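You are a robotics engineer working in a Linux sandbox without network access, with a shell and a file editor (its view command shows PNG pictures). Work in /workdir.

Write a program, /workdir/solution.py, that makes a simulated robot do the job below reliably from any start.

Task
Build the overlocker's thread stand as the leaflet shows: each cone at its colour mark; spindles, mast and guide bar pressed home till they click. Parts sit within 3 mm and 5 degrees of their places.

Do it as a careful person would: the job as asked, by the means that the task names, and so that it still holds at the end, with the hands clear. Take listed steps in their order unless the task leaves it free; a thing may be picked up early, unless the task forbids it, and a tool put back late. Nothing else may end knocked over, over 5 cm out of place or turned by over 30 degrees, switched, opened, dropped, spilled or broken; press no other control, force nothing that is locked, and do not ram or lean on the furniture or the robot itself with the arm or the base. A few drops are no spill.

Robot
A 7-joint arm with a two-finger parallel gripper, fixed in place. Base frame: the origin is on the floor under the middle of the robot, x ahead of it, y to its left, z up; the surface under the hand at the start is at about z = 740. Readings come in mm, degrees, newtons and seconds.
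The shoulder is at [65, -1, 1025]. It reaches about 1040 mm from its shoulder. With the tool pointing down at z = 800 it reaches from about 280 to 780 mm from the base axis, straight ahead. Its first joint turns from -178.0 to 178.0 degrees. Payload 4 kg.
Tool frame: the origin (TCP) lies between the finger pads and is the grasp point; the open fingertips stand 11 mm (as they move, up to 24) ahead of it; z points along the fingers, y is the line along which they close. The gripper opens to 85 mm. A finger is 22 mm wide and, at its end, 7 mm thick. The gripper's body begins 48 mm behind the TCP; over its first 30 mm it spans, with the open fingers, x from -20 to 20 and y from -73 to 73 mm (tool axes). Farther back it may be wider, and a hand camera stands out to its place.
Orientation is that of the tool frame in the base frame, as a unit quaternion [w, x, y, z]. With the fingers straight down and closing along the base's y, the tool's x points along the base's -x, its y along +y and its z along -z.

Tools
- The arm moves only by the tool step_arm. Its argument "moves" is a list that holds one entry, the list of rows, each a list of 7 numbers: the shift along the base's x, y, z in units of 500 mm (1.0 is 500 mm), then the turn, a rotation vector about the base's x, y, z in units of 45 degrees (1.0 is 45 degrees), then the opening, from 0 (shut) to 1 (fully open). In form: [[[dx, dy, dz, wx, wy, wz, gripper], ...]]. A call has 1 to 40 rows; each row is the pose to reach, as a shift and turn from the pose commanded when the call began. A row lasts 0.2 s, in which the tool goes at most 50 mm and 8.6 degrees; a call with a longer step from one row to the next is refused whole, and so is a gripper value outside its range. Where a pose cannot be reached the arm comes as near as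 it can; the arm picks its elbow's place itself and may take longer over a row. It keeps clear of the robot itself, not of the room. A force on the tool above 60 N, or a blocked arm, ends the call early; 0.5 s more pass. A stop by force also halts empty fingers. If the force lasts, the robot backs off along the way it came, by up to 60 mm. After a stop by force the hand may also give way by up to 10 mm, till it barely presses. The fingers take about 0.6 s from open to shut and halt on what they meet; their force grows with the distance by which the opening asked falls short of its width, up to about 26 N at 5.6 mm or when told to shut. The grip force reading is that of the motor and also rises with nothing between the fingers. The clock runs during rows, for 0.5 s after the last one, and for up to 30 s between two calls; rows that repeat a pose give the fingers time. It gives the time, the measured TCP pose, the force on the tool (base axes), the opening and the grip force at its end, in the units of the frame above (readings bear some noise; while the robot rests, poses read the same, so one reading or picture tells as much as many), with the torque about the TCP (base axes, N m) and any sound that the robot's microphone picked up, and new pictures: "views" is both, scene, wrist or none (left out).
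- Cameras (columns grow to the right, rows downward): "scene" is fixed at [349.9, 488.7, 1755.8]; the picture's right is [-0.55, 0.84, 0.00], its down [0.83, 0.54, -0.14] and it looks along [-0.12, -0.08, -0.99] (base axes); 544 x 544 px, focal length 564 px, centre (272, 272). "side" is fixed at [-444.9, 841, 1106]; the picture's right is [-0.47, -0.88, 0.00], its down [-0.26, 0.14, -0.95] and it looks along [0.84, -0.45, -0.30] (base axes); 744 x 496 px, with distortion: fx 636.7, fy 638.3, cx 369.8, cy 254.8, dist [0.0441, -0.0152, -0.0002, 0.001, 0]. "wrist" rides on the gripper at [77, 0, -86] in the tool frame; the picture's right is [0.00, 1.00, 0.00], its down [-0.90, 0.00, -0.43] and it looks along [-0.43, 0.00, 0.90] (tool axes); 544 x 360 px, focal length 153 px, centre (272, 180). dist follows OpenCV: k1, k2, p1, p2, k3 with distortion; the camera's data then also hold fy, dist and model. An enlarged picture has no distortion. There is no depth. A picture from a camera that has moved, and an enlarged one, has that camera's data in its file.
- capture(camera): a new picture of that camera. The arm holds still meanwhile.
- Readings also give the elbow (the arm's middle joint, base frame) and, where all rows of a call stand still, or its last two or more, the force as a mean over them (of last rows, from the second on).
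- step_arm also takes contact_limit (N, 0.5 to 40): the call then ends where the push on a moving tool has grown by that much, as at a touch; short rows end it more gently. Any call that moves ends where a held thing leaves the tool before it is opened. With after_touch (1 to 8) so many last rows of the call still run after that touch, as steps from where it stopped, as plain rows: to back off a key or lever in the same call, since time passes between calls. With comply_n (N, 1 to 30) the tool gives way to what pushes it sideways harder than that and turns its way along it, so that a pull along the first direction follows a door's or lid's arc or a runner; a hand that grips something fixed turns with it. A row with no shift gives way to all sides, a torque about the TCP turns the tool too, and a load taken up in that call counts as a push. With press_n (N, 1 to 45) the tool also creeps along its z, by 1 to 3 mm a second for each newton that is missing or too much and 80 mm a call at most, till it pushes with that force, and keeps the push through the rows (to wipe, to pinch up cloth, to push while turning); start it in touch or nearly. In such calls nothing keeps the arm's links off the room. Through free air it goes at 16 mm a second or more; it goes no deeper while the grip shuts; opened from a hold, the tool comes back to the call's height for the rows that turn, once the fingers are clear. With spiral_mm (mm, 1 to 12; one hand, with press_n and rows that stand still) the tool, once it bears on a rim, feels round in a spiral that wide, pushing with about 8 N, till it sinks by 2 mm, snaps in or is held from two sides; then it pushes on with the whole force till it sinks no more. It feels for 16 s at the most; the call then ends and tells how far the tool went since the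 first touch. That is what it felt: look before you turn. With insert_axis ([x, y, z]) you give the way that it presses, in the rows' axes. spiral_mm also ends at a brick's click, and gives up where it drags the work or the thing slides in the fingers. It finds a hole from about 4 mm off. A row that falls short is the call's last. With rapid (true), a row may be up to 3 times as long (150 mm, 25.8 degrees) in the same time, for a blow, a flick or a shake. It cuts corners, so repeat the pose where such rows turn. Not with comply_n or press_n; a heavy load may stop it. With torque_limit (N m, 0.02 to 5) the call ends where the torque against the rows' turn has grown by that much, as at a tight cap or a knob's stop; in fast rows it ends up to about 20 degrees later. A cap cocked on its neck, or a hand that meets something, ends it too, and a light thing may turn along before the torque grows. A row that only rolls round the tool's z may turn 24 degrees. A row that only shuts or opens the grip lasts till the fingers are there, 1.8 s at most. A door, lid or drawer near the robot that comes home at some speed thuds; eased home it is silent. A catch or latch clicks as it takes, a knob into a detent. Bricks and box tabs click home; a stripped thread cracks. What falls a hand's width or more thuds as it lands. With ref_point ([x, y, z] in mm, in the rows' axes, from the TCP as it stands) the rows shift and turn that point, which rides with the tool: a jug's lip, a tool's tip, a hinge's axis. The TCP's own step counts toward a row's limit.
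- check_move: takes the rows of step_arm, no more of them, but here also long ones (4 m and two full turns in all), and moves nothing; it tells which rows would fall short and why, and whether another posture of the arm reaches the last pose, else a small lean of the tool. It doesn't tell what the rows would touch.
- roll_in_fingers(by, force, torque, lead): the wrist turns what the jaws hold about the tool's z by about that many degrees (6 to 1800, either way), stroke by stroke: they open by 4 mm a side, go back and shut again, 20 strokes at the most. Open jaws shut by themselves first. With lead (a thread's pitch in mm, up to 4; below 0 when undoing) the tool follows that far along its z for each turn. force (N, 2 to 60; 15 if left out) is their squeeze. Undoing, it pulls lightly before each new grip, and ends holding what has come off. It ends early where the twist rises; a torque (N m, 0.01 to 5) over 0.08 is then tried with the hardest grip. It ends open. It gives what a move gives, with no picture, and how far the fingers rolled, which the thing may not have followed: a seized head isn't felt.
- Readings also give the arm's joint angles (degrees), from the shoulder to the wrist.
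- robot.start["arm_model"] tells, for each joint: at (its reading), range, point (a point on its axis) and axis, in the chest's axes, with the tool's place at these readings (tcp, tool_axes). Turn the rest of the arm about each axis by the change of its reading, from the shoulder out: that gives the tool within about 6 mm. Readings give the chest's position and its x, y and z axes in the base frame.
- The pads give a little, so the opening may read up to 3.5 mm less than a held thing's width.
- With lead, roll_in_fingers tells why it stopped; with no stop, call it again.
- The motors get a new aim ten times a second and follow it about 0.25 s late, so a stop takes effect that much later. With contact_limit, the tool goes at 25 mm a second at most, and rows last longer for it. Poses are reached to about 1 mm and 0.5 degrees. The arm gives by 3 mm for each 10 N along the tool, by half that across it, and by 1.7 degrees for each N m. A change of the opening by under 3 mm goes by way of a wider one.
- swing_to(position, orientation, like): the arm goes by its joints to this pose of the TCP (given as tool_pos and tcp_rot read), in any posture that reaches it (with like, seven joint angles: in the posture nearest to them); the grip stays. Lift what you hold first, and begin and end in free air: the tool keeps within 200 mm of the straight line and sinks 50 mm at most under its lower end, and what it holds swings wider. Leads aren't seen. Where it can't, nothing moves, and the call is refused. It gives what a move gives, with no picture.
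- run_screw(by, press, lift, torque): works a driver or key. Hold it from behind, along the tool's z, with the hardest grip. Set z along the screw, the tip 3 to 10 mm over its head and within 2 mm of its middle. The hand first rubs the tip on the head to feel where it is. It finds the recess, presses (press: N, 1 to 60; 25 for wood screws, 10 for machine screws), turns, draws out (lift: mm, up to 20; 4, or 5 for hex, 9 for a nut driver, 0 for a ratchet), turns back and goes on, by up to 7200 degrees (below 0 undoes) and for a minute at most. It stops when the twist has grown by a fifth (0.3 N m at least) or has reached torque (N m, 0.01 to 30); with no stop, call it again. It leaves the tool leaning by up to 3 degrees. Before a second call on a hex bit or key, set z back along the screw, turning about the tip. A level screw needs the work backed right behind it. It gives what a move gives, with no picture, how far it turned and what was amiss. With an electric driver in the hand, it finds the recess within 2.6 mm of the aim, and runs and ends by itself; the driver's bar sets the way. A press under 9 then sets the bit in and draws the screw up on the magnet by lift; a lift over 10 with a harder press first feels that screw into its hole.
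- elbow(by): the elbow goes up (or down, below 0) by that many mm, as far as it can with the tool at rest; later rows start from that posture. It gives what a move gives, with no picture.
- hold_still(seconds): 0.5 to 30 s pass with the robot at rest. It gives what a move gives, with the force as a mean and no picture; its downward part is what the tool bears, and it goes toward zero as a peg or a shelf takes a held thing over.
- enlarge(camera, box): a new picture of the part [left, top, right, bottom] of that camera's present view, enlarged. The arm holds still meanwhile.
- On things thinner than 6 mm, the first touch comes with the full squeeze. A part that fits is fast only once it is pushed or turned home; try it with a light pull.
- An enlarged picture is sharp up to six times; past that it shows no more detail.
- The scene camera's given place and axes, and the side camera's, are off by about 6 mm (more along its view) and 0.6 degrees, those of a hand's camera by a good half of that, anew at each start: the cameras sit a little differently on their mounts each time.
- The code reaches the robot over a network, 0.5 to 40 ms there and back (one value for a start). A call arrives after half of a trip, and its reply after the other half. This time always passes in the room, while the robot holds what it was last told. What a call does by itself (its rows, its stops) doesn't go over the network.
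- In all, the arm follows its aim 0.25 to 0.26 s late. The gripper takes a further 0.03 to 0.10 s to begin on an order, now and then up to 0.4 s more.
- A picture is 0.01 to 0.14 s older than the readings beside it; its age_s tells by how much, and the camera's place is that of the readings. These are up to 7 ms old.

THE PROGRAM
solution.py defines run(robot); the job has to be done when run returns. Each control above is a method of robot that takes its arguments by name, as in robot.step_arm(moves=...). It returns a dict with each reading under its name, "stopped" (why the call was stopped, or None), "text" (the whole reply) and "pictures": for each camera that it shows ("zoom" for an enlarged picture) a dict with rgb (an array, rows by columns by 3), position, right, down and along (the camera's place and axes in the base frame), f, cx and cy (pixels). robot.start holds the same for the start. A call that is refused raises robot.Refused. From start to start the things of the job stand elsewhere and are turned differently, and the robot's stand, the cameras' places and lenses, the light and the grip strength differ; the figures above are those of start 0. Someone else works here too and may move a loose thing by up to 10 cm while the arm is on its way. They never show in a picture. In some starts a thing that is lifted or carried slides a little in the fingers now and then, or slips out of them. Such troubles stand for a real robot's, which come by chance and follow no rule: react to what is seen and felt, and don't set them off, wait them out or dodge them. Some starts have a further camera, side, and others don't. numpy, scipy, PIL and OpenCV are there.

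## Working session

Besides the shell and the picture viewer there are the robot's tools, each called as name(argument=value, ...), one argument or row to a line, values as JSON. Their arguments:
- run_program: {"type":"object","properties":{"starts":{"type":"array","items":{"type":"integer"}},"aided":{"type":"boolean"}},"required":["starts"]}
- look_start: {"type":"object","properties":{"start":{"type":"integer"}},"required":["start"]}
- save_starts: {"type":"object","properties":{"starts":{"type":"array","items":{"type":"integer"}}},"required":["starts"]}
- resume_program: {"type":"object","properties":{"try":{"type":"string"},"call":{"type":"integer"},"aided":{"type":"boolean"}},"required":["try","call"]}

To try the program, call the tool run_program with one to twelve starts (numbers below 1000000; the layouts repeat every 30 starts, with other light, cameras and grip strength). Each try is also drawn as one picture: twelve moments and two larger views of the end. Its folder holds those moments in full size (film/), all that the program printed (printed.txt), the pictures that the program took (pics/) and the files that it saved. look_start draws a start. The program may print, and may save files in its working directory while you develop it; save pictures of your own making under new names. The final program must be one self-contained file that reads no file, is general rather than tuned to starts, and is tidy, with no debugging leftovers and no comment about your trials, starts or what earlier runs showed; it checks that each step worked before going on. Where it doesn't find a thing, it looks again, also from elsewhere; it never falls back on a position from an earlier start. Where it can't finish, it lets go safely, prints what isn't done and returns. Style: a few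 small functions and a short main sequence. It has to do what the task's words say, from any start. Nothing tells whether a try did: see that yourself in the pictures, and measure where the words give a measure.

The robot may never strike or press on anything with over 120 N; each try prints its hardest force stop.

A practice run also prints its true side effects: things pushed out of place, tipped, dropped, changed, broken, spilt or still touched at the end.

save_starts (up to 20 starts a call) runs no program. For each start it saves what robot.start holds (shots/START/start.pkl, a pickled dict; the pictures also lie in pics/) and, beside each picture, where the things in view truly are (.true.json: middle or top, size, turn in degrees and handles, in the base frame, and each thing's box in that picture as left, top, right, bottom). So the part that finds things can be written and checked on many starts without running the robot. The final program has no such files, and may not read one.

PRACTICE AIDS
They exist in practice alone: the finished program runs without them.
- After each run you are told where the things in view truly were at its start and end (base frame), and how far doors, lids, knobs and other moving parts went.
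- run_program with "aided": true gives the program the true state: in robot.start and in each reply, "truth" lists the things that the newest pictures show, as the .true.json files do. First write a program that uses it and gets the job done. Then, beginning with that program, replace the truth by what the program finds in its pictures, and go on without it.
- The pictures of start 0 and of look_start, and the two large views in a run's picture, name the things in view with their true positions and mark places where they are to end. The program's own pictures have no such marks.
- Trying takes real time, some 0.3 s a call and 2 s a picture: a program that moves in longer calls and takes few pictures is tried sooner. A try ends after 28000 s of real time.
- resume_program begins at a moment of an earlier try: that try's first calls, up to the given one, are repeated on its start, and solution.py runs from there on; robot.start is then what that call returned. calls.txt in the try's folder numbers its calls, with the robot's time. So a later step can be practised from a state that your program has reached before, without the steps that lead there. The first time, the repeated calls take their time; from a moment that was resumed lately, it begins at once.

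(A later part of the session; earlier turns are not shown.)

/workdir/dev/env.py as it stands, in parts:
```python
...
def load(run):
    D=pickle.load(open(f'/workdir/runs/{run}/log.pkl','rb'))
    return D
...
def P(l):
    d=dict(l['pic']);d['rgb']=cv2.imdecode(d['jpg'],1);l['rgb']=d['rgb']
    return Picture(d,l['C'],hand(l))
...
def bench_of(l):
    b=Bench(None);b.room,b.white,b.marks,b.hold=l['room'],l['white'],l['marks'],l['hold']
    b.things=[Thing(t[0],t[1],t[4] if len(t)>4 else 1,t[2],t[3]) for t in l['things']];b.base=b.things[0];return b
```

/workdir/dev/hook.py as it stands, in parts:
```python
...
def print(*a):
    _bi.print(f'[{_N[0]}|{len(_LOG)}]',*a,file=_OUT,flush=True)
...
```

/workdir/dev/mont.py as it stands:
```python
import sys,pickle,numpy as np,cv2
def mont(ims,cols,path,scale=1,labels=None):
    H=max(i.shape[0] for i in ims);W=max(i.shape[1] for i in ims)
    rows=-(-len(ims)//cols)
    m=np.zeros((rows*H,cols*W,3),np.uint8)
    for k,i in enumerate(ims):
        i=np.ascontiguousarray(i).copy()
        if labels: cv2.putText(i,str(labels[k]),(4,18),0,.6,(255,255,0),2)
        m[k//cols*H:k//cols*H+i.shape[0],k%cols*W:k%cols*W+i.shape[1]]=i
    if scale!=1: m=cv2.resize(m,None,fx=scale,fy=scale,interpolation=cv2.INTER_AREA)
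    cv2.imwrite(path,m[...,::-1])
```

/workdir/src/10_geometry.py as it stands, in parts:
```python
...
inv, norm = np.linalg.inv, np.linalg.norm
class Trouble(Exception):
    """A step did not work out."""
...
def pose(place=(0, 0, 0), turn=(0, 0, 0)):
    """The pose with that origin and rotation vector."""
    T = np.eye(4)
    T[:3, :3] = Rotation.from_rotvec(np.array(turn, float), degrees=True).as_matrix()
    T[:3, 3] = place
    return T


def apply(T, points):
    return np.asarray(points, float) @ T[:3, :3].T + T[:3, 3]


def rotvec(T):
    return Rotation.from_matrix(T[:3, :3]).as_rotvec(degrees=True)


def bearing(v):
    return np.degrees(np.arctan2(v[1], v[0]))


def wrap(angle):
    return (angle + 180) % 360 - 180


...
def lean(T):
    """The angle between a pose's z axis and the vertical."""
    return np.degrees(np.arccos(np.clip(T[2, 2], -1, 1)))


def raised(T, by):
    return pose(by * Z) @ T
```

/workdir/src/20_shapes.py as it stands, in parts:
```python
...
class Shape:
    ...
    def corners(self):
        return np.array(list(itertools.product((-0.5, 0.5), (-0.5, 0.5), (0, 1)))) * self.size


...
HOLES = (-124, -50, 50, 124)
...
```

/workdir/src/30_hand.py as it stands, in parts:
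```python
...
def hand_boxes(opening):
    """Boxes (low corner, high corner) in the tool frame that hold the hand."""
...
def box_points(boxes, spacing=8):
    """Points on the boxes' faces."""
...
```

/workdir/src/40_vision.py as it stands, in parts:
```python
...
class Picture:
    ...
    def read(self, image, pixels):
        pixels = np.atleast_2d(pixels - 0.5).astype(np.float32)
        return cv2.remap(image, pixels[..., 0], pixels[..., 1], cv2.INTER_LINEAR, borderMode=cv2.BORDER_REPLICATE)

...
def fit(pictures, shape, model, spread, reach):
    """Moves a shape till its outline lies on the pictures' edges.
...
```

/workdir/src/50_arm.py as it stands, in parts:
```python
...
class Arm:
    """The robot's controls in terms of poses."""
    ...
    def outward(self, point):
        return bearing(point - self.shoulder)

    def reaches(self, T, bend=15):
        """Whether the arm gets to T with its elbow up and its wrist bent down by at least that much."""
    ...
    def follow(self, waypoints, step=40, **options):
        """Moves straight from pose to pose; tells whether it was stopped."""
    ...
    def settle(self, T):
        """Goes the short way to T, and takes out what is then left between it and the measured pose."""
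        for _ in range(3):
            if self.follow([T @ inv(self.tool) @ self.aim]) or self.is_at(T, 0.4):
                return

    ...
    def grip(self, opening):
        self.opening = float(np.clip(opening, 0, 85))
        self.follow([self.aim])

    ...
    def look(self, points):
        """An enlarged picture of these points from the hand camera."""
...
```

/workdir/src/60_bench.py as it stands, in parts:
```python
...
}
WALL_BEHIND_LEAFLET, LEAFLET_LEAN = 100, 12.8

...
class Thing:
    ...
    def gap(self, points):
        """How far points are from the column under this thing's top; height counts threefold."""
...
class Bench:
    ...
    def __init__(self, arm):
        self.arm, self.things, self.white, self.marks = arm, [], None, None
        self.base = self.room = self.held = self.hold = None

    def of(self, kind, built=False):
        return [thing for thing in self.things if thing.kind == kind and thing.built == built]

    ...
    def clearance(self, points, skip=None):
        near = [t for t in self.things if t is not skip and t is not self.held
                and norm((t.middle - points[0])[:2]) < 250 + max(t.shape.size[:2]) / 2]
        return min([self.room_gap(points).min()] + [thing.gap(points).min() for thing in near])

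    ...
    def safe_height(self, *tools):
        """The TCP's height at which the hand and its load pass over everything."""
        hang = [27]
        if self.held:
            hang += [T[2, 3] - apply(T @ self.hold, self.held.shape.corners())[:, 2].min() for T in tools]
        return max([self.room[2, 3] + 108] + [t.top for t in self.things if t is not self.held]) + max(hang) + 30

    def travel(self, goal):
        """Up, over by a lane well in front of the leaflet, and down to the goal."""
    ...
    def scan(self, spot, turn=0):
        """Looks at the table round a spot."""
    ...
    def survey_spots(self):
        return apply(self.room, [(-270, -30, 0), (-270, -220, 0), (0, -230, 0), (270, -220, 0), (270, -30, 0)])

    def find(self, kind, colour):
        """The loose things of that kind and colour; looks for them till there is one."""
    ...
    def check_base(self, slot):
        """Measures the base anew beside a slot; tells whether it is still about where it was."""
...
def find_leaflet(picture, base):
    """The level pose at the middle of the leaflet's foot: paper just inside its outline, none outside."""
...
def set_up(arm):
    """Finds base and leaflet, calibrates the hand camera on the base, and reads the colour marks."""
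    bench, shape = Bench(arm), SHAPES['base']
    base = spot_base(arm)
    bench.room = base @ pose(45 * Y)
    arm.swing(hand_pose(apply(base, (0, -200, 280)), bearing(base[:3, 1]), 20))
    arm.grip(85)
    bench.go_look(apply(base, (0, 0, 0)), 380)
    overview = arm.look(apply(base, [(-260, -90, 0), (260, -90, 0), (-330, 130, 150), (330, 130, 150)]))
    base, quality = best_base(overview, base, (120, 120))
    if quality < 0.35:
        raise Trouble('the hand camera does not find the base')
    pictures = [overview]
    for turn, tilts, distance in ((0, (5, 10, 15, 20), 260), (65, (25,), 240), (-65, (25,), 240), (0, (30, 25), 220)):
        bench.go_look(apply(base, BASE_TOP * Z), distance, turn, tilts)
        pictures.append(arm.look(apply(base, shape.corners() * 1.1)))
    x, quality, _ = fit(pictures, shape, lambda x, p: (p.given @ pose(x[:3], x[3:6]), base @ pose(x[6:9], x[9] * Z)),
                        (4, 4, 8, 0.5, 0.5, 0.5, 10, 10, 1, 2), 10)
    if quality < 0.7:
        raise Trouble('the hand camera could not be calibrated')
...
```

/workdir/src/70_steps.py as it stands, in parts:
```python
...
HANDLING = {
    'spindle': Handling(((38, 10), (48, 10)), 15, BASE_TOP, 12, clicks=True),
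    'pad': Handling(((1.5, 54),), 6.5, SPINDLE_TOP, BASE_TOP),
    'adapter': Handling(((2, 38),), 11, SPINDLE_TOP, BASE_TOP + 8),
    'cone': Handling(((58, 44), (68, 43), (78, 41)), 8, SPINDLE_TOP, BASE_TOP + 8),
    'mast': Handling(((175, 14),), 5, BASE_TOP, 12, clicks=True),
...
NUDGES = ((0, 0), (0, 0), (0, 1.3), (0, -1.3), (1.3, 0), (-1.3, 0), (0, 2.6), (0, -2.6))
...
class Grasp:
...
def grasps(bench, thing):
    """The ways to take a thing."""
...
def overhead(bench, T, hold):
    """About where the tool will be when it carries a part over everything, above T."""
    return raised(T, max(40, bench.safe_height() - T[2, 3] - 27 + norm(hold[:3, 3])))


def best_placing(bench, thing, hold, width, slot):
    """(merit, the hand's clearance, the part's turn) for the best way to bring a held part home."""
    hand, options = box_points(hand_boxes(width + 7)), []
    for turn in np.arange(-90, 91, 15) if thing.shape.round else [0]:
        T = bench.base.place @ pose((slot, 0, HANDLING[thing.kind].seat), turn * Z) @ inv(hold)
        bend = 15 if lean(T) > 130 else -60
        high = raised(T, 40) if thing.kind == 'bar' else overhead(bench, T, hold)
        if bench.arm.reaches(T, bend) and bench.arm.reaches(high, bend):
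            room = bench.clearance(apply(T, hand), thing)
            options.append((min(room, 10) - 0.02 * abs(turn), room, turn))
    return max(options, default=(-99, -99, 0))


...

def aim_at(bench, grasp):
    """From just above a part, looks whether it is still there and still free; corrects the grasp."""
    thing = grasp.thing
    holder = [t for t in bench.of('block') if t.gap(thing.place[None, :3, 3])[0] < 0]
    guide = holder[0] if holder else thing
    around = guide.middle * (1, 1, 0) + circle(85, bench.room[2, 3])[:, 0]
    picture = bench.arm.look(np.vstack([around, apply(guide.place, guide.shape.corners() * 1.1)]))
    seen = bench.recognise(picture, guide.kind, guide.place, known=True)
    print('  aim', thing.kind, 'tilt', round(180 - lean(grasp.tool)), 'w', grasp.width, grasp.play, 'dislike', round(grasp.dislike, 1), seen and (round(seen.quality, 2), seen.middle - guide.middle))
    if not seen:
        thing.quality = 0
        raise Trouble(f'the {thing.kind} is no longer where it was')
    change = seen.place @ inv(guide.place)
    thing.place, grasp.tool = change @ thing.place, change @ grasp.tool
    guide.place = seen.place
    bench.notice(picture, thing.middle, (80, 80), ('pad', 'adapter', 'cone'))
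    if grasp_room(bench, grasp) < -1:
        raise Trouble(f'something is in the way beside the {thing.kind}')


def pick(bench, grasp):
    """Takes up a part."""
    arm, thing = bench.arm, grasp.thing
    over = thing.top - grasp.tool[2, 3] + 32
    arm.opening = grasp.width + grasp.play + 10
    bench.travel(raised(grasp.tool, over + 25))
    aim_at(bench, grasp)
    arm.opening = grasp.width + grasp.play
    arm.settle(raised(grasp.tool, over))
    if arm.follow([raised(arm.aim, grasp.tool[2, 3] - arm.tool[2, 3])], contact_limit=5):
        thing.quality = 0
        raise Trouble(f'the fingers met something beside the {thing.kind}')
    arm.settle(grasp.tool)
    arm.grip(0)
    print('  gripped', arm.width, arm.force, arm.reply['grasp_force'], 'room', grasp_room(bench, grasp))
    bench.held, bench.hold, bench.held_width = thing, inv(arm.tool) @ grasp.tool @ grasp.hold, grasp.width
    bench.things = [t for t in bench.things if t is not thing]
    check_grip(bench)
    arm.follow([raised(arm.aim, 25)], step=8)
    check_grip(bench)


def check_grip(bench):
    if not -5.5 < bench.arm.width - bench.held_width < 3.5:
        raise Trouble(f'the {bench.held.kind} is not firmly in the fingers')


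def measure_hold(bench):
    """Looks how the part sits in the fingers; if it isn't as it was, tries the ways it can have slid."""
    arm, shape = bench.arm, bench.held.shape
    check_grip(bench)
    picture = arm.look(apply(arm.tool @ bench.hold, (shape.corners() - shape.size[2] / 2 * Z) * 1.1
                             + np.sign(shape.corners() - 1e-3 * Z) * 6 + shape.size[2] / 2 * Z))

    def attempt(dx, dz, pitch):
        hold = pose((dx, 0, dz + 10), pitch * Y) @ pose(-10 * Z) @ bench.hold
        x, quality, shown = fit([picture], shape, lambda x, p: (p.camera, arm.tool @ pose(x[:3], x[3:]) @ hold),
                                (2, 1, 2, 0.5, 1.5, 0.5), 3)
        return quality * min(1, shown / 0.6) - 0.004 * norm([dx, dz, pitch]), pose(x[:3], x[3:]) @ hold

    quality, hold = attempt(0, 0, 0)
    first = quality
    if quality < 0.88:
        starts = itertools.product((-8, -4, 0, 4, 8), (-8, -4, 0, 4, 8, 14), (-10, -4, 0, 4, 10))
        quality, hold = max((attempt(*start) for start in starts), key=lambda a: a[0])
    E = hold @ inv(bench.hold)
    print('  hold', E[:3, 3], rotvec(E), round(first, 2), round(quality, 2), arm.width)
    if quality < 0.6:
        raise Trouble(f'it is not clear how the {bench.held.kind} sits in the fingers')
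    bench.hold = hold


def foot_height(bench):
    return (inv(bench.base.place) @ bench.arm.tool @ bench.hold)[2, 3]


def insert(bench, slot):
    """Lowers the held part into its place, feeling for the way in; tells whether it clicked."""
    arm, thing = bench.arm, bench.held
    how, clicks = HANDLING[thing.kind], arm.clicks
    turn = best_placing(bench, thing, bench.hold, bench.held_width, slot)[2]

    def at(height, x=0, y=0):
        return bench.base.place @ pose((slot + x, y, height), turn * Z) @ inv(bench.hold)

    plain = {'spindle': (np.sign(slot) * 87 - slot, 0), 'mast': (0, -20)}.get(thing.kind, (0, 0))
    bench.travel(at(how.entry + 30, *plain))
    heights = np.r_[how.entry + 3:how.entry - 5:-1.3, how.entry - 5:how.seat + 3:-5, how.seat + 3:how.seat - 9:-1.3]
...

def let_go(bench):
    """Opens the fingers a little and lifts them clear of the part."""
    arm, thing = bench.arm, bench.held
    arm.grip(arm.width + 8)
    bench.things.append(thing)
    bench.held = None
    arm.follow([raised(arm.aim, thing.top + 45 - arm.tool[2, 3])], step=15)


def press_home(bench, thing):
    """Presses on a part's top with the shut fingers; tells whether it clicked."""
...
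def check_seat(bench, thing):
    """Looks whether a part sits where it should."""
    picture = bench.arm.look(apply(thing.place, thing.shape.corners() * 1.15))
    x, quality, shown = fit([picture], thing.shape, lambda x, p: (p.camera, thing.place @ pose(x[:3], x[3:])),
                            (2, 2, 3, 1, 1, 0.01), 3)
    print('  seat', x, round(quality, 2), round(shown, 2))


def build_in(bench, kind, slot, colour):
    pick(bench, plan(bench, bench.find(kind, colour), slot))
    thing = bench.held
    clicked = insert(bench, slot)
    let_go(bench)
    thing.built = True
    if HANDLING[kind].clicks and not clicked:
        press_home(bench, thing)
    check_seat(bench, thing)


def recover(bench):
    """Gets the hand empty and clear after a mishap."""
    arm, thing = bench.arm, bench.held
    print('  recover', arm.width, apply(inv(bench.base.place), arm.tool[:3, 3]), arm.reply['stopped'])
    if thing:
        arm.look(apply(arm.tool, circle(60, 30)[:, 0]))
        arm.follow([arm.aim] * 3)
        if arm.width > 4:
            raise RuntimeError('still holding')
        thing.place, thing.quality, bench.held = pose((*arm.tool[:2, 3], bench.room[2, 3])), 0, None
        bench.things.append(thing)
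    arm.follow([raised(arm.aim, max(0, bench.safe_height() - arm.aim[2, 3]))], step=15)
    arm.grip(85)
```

View /tmp/a.png

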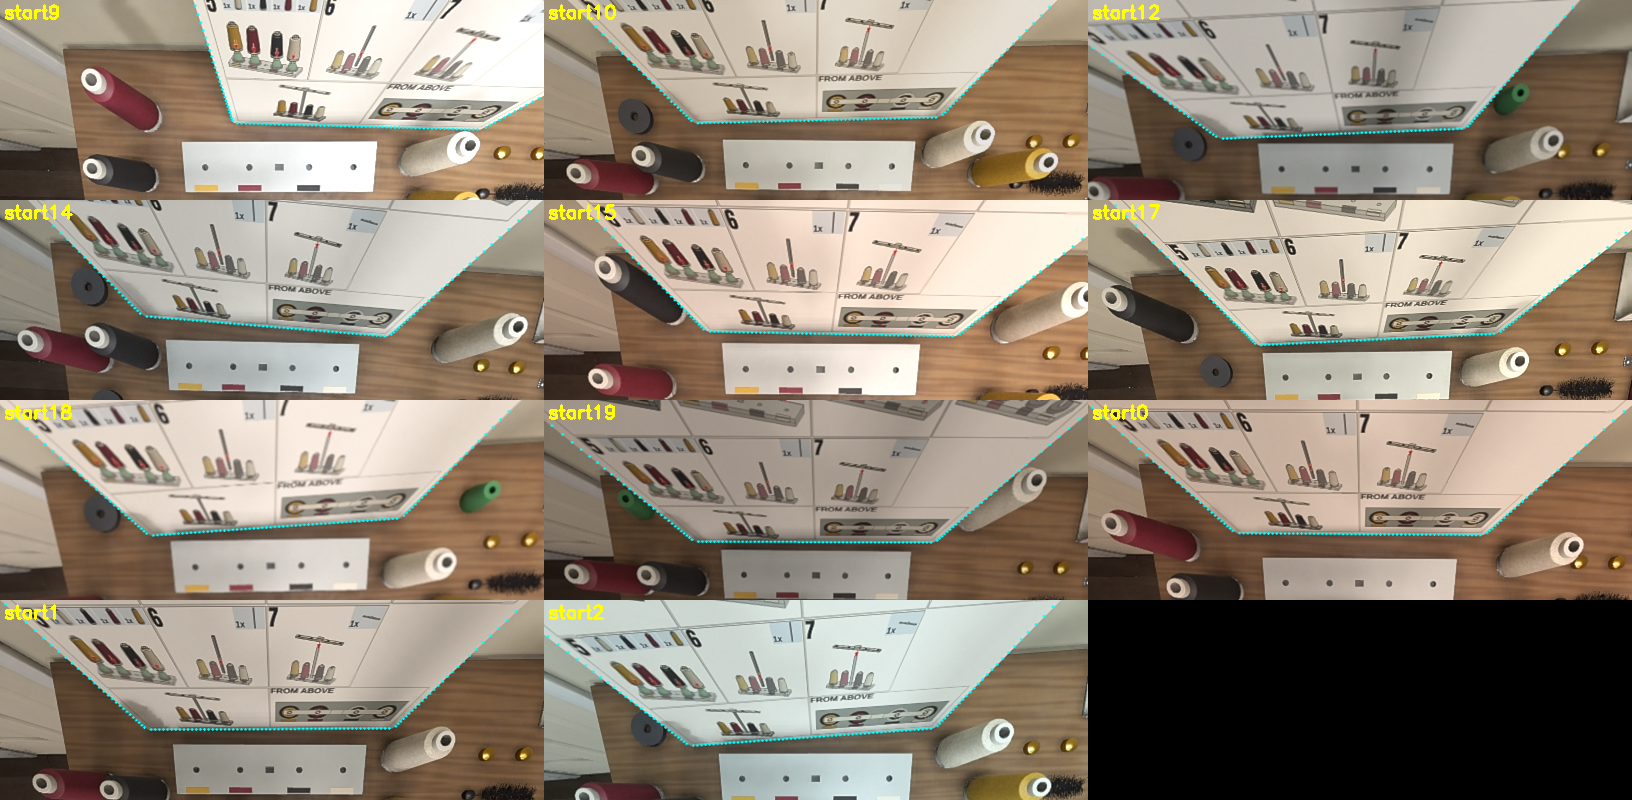

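```bash
cd /workdir; python3 - <<'E'
p='src/60_bench.py';s=open(p).read()
s=s.replace("WALL_BEHIND_LEAFLET, LEAFLET_LEAN = 100, 12.8","WALL_BEHIND_LEAFLET, LEAFLET_LEAN = 108, 12.8")
s=s.replace("self.base = self.room = self.held = self.hold = None","self.base = self.room = self.held = self.hold = self.held_width = None")
s=s.replace('''        return apply(self.room, [(-270, -30, 0), (-270, -220, 0), (0, -230, 0), (270, -220, 0), (270, -30, 0)])
''','''        return self.on_table([(-270, -30), (-270, -220), (0, -230), (270, -220), (270, -30)])

    def on_table(self, spots):
        """Points on the table, given sideways from the base's middle and backward from the leaflet's foot."""
        across = apply(inv(self.room), self.base.middle)[0]
        return apply(self.room, [(across + x, y, 0) for x, y in spots])

    def free_spot(self, away_from):
        """A level pose on the bare table in front of the base, as far from all things as may be."""
        spots = self.on_table(itertools.product(range(-280, 281, 20), range(-280, -159, 20)))
        room = np.min([t.gap(spots) - t.shape.size[2] * (lean(t.place) < 45) / 4 for t in self.things], axis=0)
        merit = room.clip(None, 80) + norm((spots - away_from)[:, :2], axis=1).clip(None, 200) / 4
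        return pose(spots[np.argmax(merit)], rotvec(self.room))
''')
open(p,'w').write(s)

p='src/70_steps.py';s=open(p).read()
a=s.index("def best_placing");b=s.index("def aim_at")
s=s[:a]+'''def best_placing(bench, thing, hold, width, target):
    """(merit, the hand's clearance, the part's turn) for the best way to bring a held part to a target pose."""
    hand, options = box_points(hand_boxes(width + 7)), []
    for turn in np.arange(-90, 91, 15) if thing.shape.round else [0]:
        T = target @ pose(turn=turn * Z) @ inv(hold)
        bend = 15 if lean(T) > 125 else -60
        if bench.arm.reaches(T, bend) and bench.arm.reaches(overhead(bench, T, hold), bend):
            room = bench.clearance(apply(T, hand), thing)
            options.append((min(room, 10) - 0.02 * abs(turn), room, turn))
    return max(options, default=(-99, -99, 0))


def grasp_room(bench, grasp):
    return bench.clearance(apply(grasp.tool, box_points(hand_boxes(grasp.width + grasp.play))), grasp.thing)


def plan(bench, things, target, least=3):
    """The grasp that leaves most room, both where the part is and where it goes; None if there is too little."""
    best, merit, placings = None, -np.inf, {}
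    for grasp in sorted((g for thing in things for g in grasps(bench, thing)), key=lambda g: g.dislike):
        if 20 - grasp.dislike <= merit:
            break
        if bench.arm.reaches(grasp.tool) and bench.arm.reaches(overhead(bench, grasp.tool, grasp.hold)):
            key = tuple(grasp.hold.round(1).flat)
            if key not in placings:
                placings[key] = best_placing(bench, grasp.thing, grasp.hold, grasp.width, target)
            room = grasp_room(bench, grasp) if placings[key][1] > least else least
            if room > least and min(room, 10) + placings[key][0] - grasp.dislike > merit:
                best, merit = grasp, min(room, 10) + placings[key][0] - grasp.dislike
    return best


def plan_room(bench, thing):
    """A grasp and a free spot for moving a hemmed-in part, or else what most stands in its way."""
    def in_the_way(other):
        return (other.top - bench.room[2, 3] + 40) / norm((other.middle - thing.middle)[:2])

    others = [t for t in bench.things if t is not thing and t.quality and not t.built and t.kind in HANDLING
              and t.kind != 'spindle' and in_the_way(t) > 0.55]
    spot = bench.free_spot(thing.middle)
    for other in [thing] + sorted(others, key=in_the_way, reverse=True):
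        grasp = plan(bench, [other], spot) if other.shape.round else None
        if grasp:
            return grasp, spot
    return None, None


'''+s[b:]
s=s.replace("    arm.opening = grasp.width + grasp.play + 10\n","    arm.opening = grasp.width + grasp.play\n")
s=s.replace("    aim_at(bench, grasp)\n    arm.opening = grasp.width + grasp.play\n","    aim_at(bench, grasp)\n")
a=s.index("def measure_hold");b=s.index("def let_go")
s=s[:a]+'''def measure_hold(bench):
    """Looks how the part sits in the fingers; if it isn't as it was, tries the ways it can have slid."""
    arm, shape = bench.arm, bench.held.shape
    check_grip(bench)
    picture = arm.look(apply(arm.tool @ bench.hold, shape.corners() + 8 * np.sign(shape.corners() - Z)))

    def refit(hold):
        x, quality, shown = fit([picture], shape, lambda x, p: (p.camera, arm.tool @ pose(x[:3], x[3:]) @ hold),
                                (2, 1, 2, 0.5, 1.5, 0.5), 3)
        hold = pose(x[:3], x[3:]) @ hold
        slide = hold @ inv(bench.hold)
        return quality * min(1, shown / 0.4) - 0.004 * norm([*slide[:3, 3], *rotvec(slide)]), hold

    quality, hold = refit(bench.hold)
    first = quality
    if quality < 0.78:
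        slides = itertools.product((-8, -4, 0, 4, 8), (-8, -4, 0, 4, 8, 14, 20), (-12, -5, 0, 5, 12))
        quality, hold = max((refit(pose((dx, 0, dz + 10), pitch * Y) @ pose(-10 * Z) @ bench.hold)
                             for dx, dz, pitch in slides), key=lambda attempt: attempt[0])
    E = hold @ inv(bench.hold)
    print('  hold', E[:3, 3], rotvec(E), round(first, 2), round(quality, 2), arm.width, 'SLID' * (norm(E[:3, 3]) > 2.5))
    if quality < 0.55:
        raise Trouble(f'it is not clear how the {bench.held.kind} sits in the fingers')
    bench.hold = hold


def foot_height(bench):
    return (bench.arm.tool @ bench.hold)[2, 3] - bench.room[2, 3]


def lower(bench, limit):
    """Lowers the held part to a little below its seat, slowly at the way in and at the seat, till it meets that force."""
    arm, how, now = bench.arm, HANDLING[bench.held.kind], foot_height(bench)
    heights = np.r_[how.entry + 3:how.entry - 6:-1.3, how.entry - 6:how.seat + 3:-5, how.seat + 3:how.seat - limit - 3:-1.3]
    arm.follow([raised(arm.aim, height - now) for height in heights if height < now], contact_limit=limit)
    print('  down', limit, (inv(bench.base.place) @ arm.tool @ bench.hold)[:3, 3], arm.force)
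    check_grip(bench)


def insert(bench, slot):
    """Brings the held part to its place and lowers it in, feeling for the way; tells whether it clicked."""
    arm, thing = bench.arm, bench.held
    how, clicks = HANDLING[thing.kind], arm.clicks
    turn = best_placing(bench, thing, bench.hold, bench.held_width, bench.base.place @ pose((slot, 0, how.seat)))[2]

    def at(height, x=0, y=0):
        return bench.base.place @ pose((slot + x, y, height), turn * Z) @ inv(bench.hold)

    plain = {'spindle': (np.sign(slot) * 87 - slot, 0), 'mast': (0, -20)}.get(thing.kind, (0, 0))
    bench.travel(at(how.entry + 30, *plain))
    print('  joints', arm.reply['joint angles'], 'turn', turn)
    for nudge in NUDGES:
        measure_hold(bench)
        arm.follow([at(how.entry + 30), at(how.entry + 10)])
        if not bench.check_base(slot):
            raise Trouble('the base is no longer where it was')
        arm.settle(at(how.entry + 4, *nudge))
        lower(bench, 5)
        home = arm.clicks > clicks if how.clicks else foot_height(bench) < how.seat + 2.5
        if not home and foot_height(bench) < how.entry - 1:
            lower(bench, 14)
        if arm.clicks > clicks or foot_height(bench) < (how.entry - 6 if how.clicks else how.seat + 2.5):
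            thing.place = bench.base.place @ pose((slot, 0, how.seat))
            return arm.clicks > clicks
        arm.follow([raised(arm.aim, how.entry + 10 - foot_height(bench))], step=6)
        arm.follow([at(how.entry + 30), at(how.entry + 30, *plain)])
    raise Trouble(f'the {thing.kind} does not go in')


def set_down(bench, spot):
    """Stands the held part on the table."""
    arm, thing = bench.arm, bench.held
    place = spot @ pose(turn=best_placing(bench, thing, bench.hold, bench.held_width, spot)[2] * Z)
    bench.travel(raised(place, 30) @ inv(bench.hold))
    measure_hold(bench)
    arm.follow([raised(place, 8) @ inv(bench.hold)])
    if not arm.follow([raised(arm.aim, -20)], step=2, contact_limit=4):
        raise Trouble(f'the {thing.kind} does not meet the table')
    thing.place = place
    print('  set down', thing.kind, foot_height(bench))
    let_go(bench)


'''+s[b:]
a=s.index("def build_in");b=s.index("def recover")
s=s[:a]+'''def fetch(bench, kind, colour, target):
    """Takes up a part so that it can go to the target; first moves aside what hems it in."""
    for _ in range(4):
        things = bench.find(kind, colour)
        grasp = plan(bench, things, target)
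        if grasp:
            break
        aside, spot = plan_room(bench, things[0])
        if not aside:
            break
        print('  ASIDE', aside.thing.kind, aside.thing.colour, apply(inv(bench.base.place), spot[:3, 3]))
        pick(bench, aside)
        set_down(bench, spot)
    grasp = grasp or plan(bench, things, target, least=0)
    if not grasp:
        raise Trouble(f'the hand has no room to take the {kind}')
    pick(bench, grasp)


def build_in(bench, kind, slot, colour):
    fetch(bench, kind, colour, bench.base.place @ pose((slot, 0, HANDLING[kind].seat)))
    thing = bench.held
    clicked = insert(bench, slot)
    let_go(bench)
    thing.built = True
    if HANDLING[kind].clicks and not clicked:
        press_home(bench, thing)
    check_seat(bench, thing)


'''+s[b:]
s=s.replace('''    return raised(T, max(40, bench.safe_height() - T[2, 3] - 27 + norm(hold[:3, 3])))''','''    hang = max(27, -(T[:3, :3] @ hold[:3, 3])[2])
    return raised(T, max(40, bench.safe_height() - 27 + hang - T[2, 3]))''')
s=s.replace("    arm.grip(85)\n\n\n","    arm.grip(85)\n    if thing:\n        bench.scan(thing.middle)\n\n\n")
open(p,'w').write(s)
E
cd dev; cat > v9.py <<'E'
from env import *
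import sys
runs=[f'010_start{n}' for n in (9,10,12,14,15,17,18,19)]+['006_start0','009_start1','009_start2']
for run in runs[int(sys.argv[1])::2]:
    D=load(run);L=D['log'];b=bench_of(L[10])
    class R: start=D['start']
    b.arm=arm=Arm(R);l=L[0];l['C']=L[10]['C'];b.room=find_leaflet(P(l),b.base.place);B=b.base.place
    out=[];t0=time.time()
    for kind,slots in [(k,HOLES) for k in('spindle','pad','adapter','cone')]+[('mast',[0]),('bar',[0])]:
        for k,slot in enumerate(slots):
            target=B@pose((slot,0,HANDLING[kind].seat))
            for _ in range(4):
                th=[t for t in b.of(kind) if t.colour in(None,k)]
                g=plan(b,th,target)
                if g: break
                a,spot=plan_room(b,th[0])
                if not a: break
                out.append(f'aside {a.thing.kind}{a.thing.colour} to {apply(inv(B),spot[:3,3])[:2].round()} gap {min(t.gap(spot[None,:3,3])[0] for t in b.things):.0f}');a.thing.place=spot
            g=g or plan(b,th,target,0)
            if g:
                t=g.thing;pl=best_placing(b,t,g.hold,g.width,target)
                if g.dislike>3 or grasp_room(b,g)<5 or pl[1]<5: out.append(f"{kind}{k} t{180-lean(g.tool):.0f} h{wrap(bearing(g.tool[:3,1])+90-arm.outward(t.middle)):.0f} w{g.width} p{g.play} r{grasp_room(b,g):.0f}/{pl[1]:.0f}")
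            else: out.append(f'FAIL {kind}{k}');t=th[0]
            t.place,t.built=target,True
    print(run,round(time.time()-t0),'; '.join(out),flush=True)
E
(python3 v9.py 0 > /tmp/p0.txt & python3 v9.py 1 > /tmp/p1.txt; wait); cat /tmp/p0.txt /tmp/p1.txt | grep -v leaflet
```

```text
010_start10 13 aside cone1 to [-274. -209.] gap 122; aside cone2 to [-154. -206.] gap 57; pad3 t35 h0 w54 p14 r12/4
010_start14 21 aside cone1 to [-291. -192.] gap 152; pad3 t35 h-30 w54 p14 r10/9; aside cone0 to [-187. -118.] gap 72; FAIL adapter3
010_start17 15 adapter3 t40 h45 w38 p14 r7/5; mast0 t30 h56 w14 p7 r5/93
010_start19 25 aside cone0 to [-278. -223.] gap 148; FAIL adapter2; aside cone1 to [-199. -142.] gap 70; adapter3 t30 h-30 w38 p14 r9/9; cone3 t30 h45 w44 p14 r12/21; FAIL bar0
009_start1 12 Traceback (most recent call last):
  File "/workdir/dev/v9.py", line 16, in <module>
    a,spot=plan_room(b,th[0])
                       ~~^^^
IndexError: list index out of range
```

```bash
cd /workdir && ls && wc -l src/*.py && cat src/10_geometry.py src/20_shapes.py src/30_hand.py
```

```text
__pycache__
dev
lay.py
mk.sh
pics
runs
shots
solution.py
src
start0
   61 src/10_geometry.py
   78 src/20_shapes.py
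   36 src/30_hand.py
  143 src/40_vision.py
   90 src/50_arm.py
  313 src/60_bench.py
  322 src/70_steps.py
   27 src/90_main.py
 1070 total
"""Builds the overlocker's thread stand: spindles, felt pads, adapters, cones, mast, guide bar.

Lengths are in mm, angles in degrees, poses are 4 x 4 matrices in the robot's base frame.
Parts are found by matching the edges of their shapes in the hand camera's pictures.
"""
import itertools
from dataclasses import dataclass

import cv2
import numpy as np
from scipy import fft, ndimage
from scipy.spatial.transform import Rotation

TABLE = 740
X, Y, Z = np.eye(3)
inv, norm = np.linalg.inv, np.linalg.norm


class Trouble(Exception):
    """A step did not work out."""


# ---------------------------------------------------------------- geometry

def pose(place=(0, 0, 0), turn=(0, 0, 0)):
    """The pose with that origin and rotation vector."""
    T = np.eye(4)
    T[:3, :3] = Rotation.from_rotvec(np.array(turn, float), degrees=True).as_matrix()
    T[:3, 3] = place
    return T


def apply(T, points):
    return np.asarray(points, float) @ T[:3, :3].T + T[:3, 3]


def rotvec(T):
    return Rotation.from_matrix(T[:3, :3]).as_rotvec(degrees=True)


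def bearing(v):
    return np.degrees(np.arctan2(v[1], v[0]))


def wrap(angle):
    return (angle + 180) % 360 - 180


def unit(v):
    return v / np.maximum(norm(v, axis=-1, keepdims=True), 1e-9)


def lean(T):
    """The angle between a pose's z axis and the vertical."""
    return np.degrees(np.arccos(np.clip(T[2, 2], -1, 1)))


def raised(T, by):
    return pose(by * Z) @ T


# ---------------------------------------------------------------- shapes
# An edge is a row of (point, tangent, normal of one face, normal of the other face).

def circle(r, z, faces=((0, 1), (0, 1)), x=0, y=0):
    """A level rim; its faces' normals are given as (outward, upward)."""
    a = np.linspace(0, 2 * np.pi, int(20 + 1.5 * r), endpoint=False)
    out = np.c_[np.cos(a), np.sin(a), 0 * a]
    return np.stack([out * r + (x, y, z), np.cross(Z, out)] + [out * s + Z * u for s, u in faces], 1)


def line(a, b, faces=(Z, Z), spacing=8):
    a, b = np.array(a, float), np.array(b, float)
    count = int(6 + norm(b - a) / spacing)
    return np.array([[a + (b - a) * t, unit(b - a), *faces] for t in (np.arange(count) + 1) / (count + 1)])


def rectangle(w, d, z, x=0, y=0, normal=Z):
    corners = [(x + i * w / 2, y + j * d / 2, z) for i, j in ((-1, -1), (1, -1), (1, 1), (-1, 1))]
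    return np.vstack([line(corners[k - 1], corners[k], (normal, normal)) for k in range(4)])


def cuboid(w, d, h, spacing=8):
    size, edges = np.array([w, d, h]) / 2, []
    for (a, b, c), i, j in itertools.product(((X, Y, Z), (Y, Z, X), (Z, X, Y)), (-1, 1), (-1, 1)):
        middle = (i * b + j * c) * size + h / 2 * Z
        edges.append(line(middle - a * size, middle + a * size, (i * b, j * c), spacing))
    return np.vstack(edges)


class Shape:
    """A part in its own frame: origin in the middle of its foot, z up as it stands when built in."""

    def __init__(self, size, edges, flanks=()):
        self.size, self.edges, self.round = np.array(size, float), np.vstack(edges), len(flanks) > 0
        self.flanks = np.array([(r0 + (r1 - r0) * t, z0 + (z1 - z0) * t, (r1 - r0) / (z1 - z0), side)
                                for r0, z0, r1, z1 in flanks for side in (-1, 1)
                                for t in np.linspace(0.1, 0.9, int(3 + (z1 - z0) / 4))]).reshape(-1, 4)

    def outline(self, eye):
        """Points and tangents of the edges and silhouettes that face an eye in the part's frame."""
        points, tangents = self.edges[:, 0], self.edges[:, 1]
        facing = (np.einsum('nkj,nj->nk', self.edges[:, 2:], unit(eye - points)) > 0.03).any(1)
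        r, z, slope, side = self.flanks.T
        cos = (r + slope * (eye[2] - z)) / max(norm(eye[:2]), 1e-6)
        a = np.arctan2(eye[1], eye[0]) + side * np.arccos(np.clip(cos, -1, 1))
        out, seen = np.c_[np.cos(a), np.sin(a), 0 * a], abs(cos) < 0.9
        return (np.vstack([points[facing], (out * r[:, None] + Z * z[:, None])[seen]]),
                np.vstack([tangents[facing], unit(out * slope[:, None] + Z)[seen]]))

    def corners(self):
        return np.array(list(itertools.product((-0.5, 0.5), (-0.5, 0.5), (0, 1)))) * self.size


TOP, FOOT, UNDER = ((0, 1), (1, 0)), ((0, -1), (1, 0)), ((0, -1), (0, -1))
HOLES = (-124, -50, 50, 124)
BASE_TOP, MARK_Y = 24, -34.2
SHAPES = {
    'base': Shape((320, 80, BASE_TOP),
                  [rectangle(320, 80, BASE_TOP), rectangle(14.4, 10.4, BASE_TOP)]
                  + [circle(5.2, BASE_TOP, x=x) for x in HOLES]
                  + [rectangle(40, 10, BASE_TOP + 0.3, x, MARK_Y) for x in HOLES]),
    'leaflet': Shape((427, 3, 298), [line(a, b, (-Y, -Y)) for a, b in itertools.pairwise(
        ((-213.5, 0, 298), (-213.5, 0, 0), (213.5, 0, 0), (213.5, 0, 298)))]),
    'block': Shape((80, 80, 22), [rectangle(80, 80, 22)]
                   + [circle(6, 22, x=x, y=y) for x in (-24, 24) for y in (-24, 24)]),
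    'spindle': Shape((10, 10, 74), [circle(4.05, 73.7, TOP), circle(4.9, 0.3, FOOT)], [(5, 1, 5, 70)]),
    'pad': Shape((54, 54, 8), [circle(27, 8, TOP), circle(27, 0, FOOT), circle(6, 7)], [(27, 0, 27, 8)]),
    'adapter': Shape((38, 38, 34),
                     [circle(12.5, 34, TOP), circle(5.5, 34), circle(19, 0, FOOT), circle(5.5, 0, UNDER)],
                     [(19, 0, 19, 13), (19, 13, 12.5, 34)]),
    'cone': Shape((52, 52, 108), [circle(12, 108, TOP), circle(7, 108), circle(19, 98, ((1, 0), (1, 0))),
                                  circle(25, 0, FOOT)], [(26, 10, 19.5, 97)]),
    'mast': Shape((14, 10, 250), [cuboid(14, 10, 250, spacing=40)]),
    'bar': Shape((280, 18, 20), [cuboid(280, 18, 10), rectangle(32, 18, 19.5)]
                 + [circle(6.3, 10.3, x=x) for x in HOLES]),
}


# ---------------------------------------------------------------- the hand's form

def fingertip(opening):
    """How far the fingertips stand ahead of the TCP."""
    return np.interp(opening, (0, 15, 38, 54, 70, 85), (24, 24.2, 22.9, 20.3, 15.8, 10.6))


def hand_boxes(opening):
    """Boxes (low corner, high corner) in the tool frame that hold the hand."""
    h, tip = opening / 2, fingertip(opening)
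    finger = np.array([((-11, h, tip - 38), (11, h + 7.5, tip)),
                       ((-8, h, tip - 38), (8, h + 14, tip - 7)),
                       ((-19, h, tip - 50), (19, h + 24, tip - 37)),
                       ((-19, 0.7 * h, tip - 62), (19, h + 32, tip - 46)),
                       ((-19, 0.4 * h, -55), (19, h / 2 + 50, tip - 60))])
    body = [((-20, -30, -95), (20, 30, -48)), ((-20, -70, -95), (20, 70, -55)), ((-38, -38, -142), (38, 38, -86)),
            ((-58, -20, -112), (-30, 20, -68)), ((-42, -42, -330), (42, 42, -142)),
            ((38, -46, -162), (92, 46, -138)), ((66, -16, -112), (103, 16, -72))]
    return np.vstack([finger, np.sort(finger * (1, -1, 1), axis=1), body])


def box_points(boxes, spacing=8):
    """Points on the boxes' faces."""
    points = []
    for low, high in boxes:
        grid = np.array(list(itertools.product(*(np.linspace(a, b, int((b - a) / spacing) + 2)
                                                 for a, b in zip(low, high)))))
        points.append(grid[((grid == low) | (grid == high)).any(1)])
    return np.vstack(points)


def hand_pose(place, heading, tilt):
    """The closing axis level, the camera's side toward heading, the fingers tilted that way from straight down."""
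    return pose(place, heading * Z) @ pose(turn=180 * X) @ pose(turn=tilt * Y)
```

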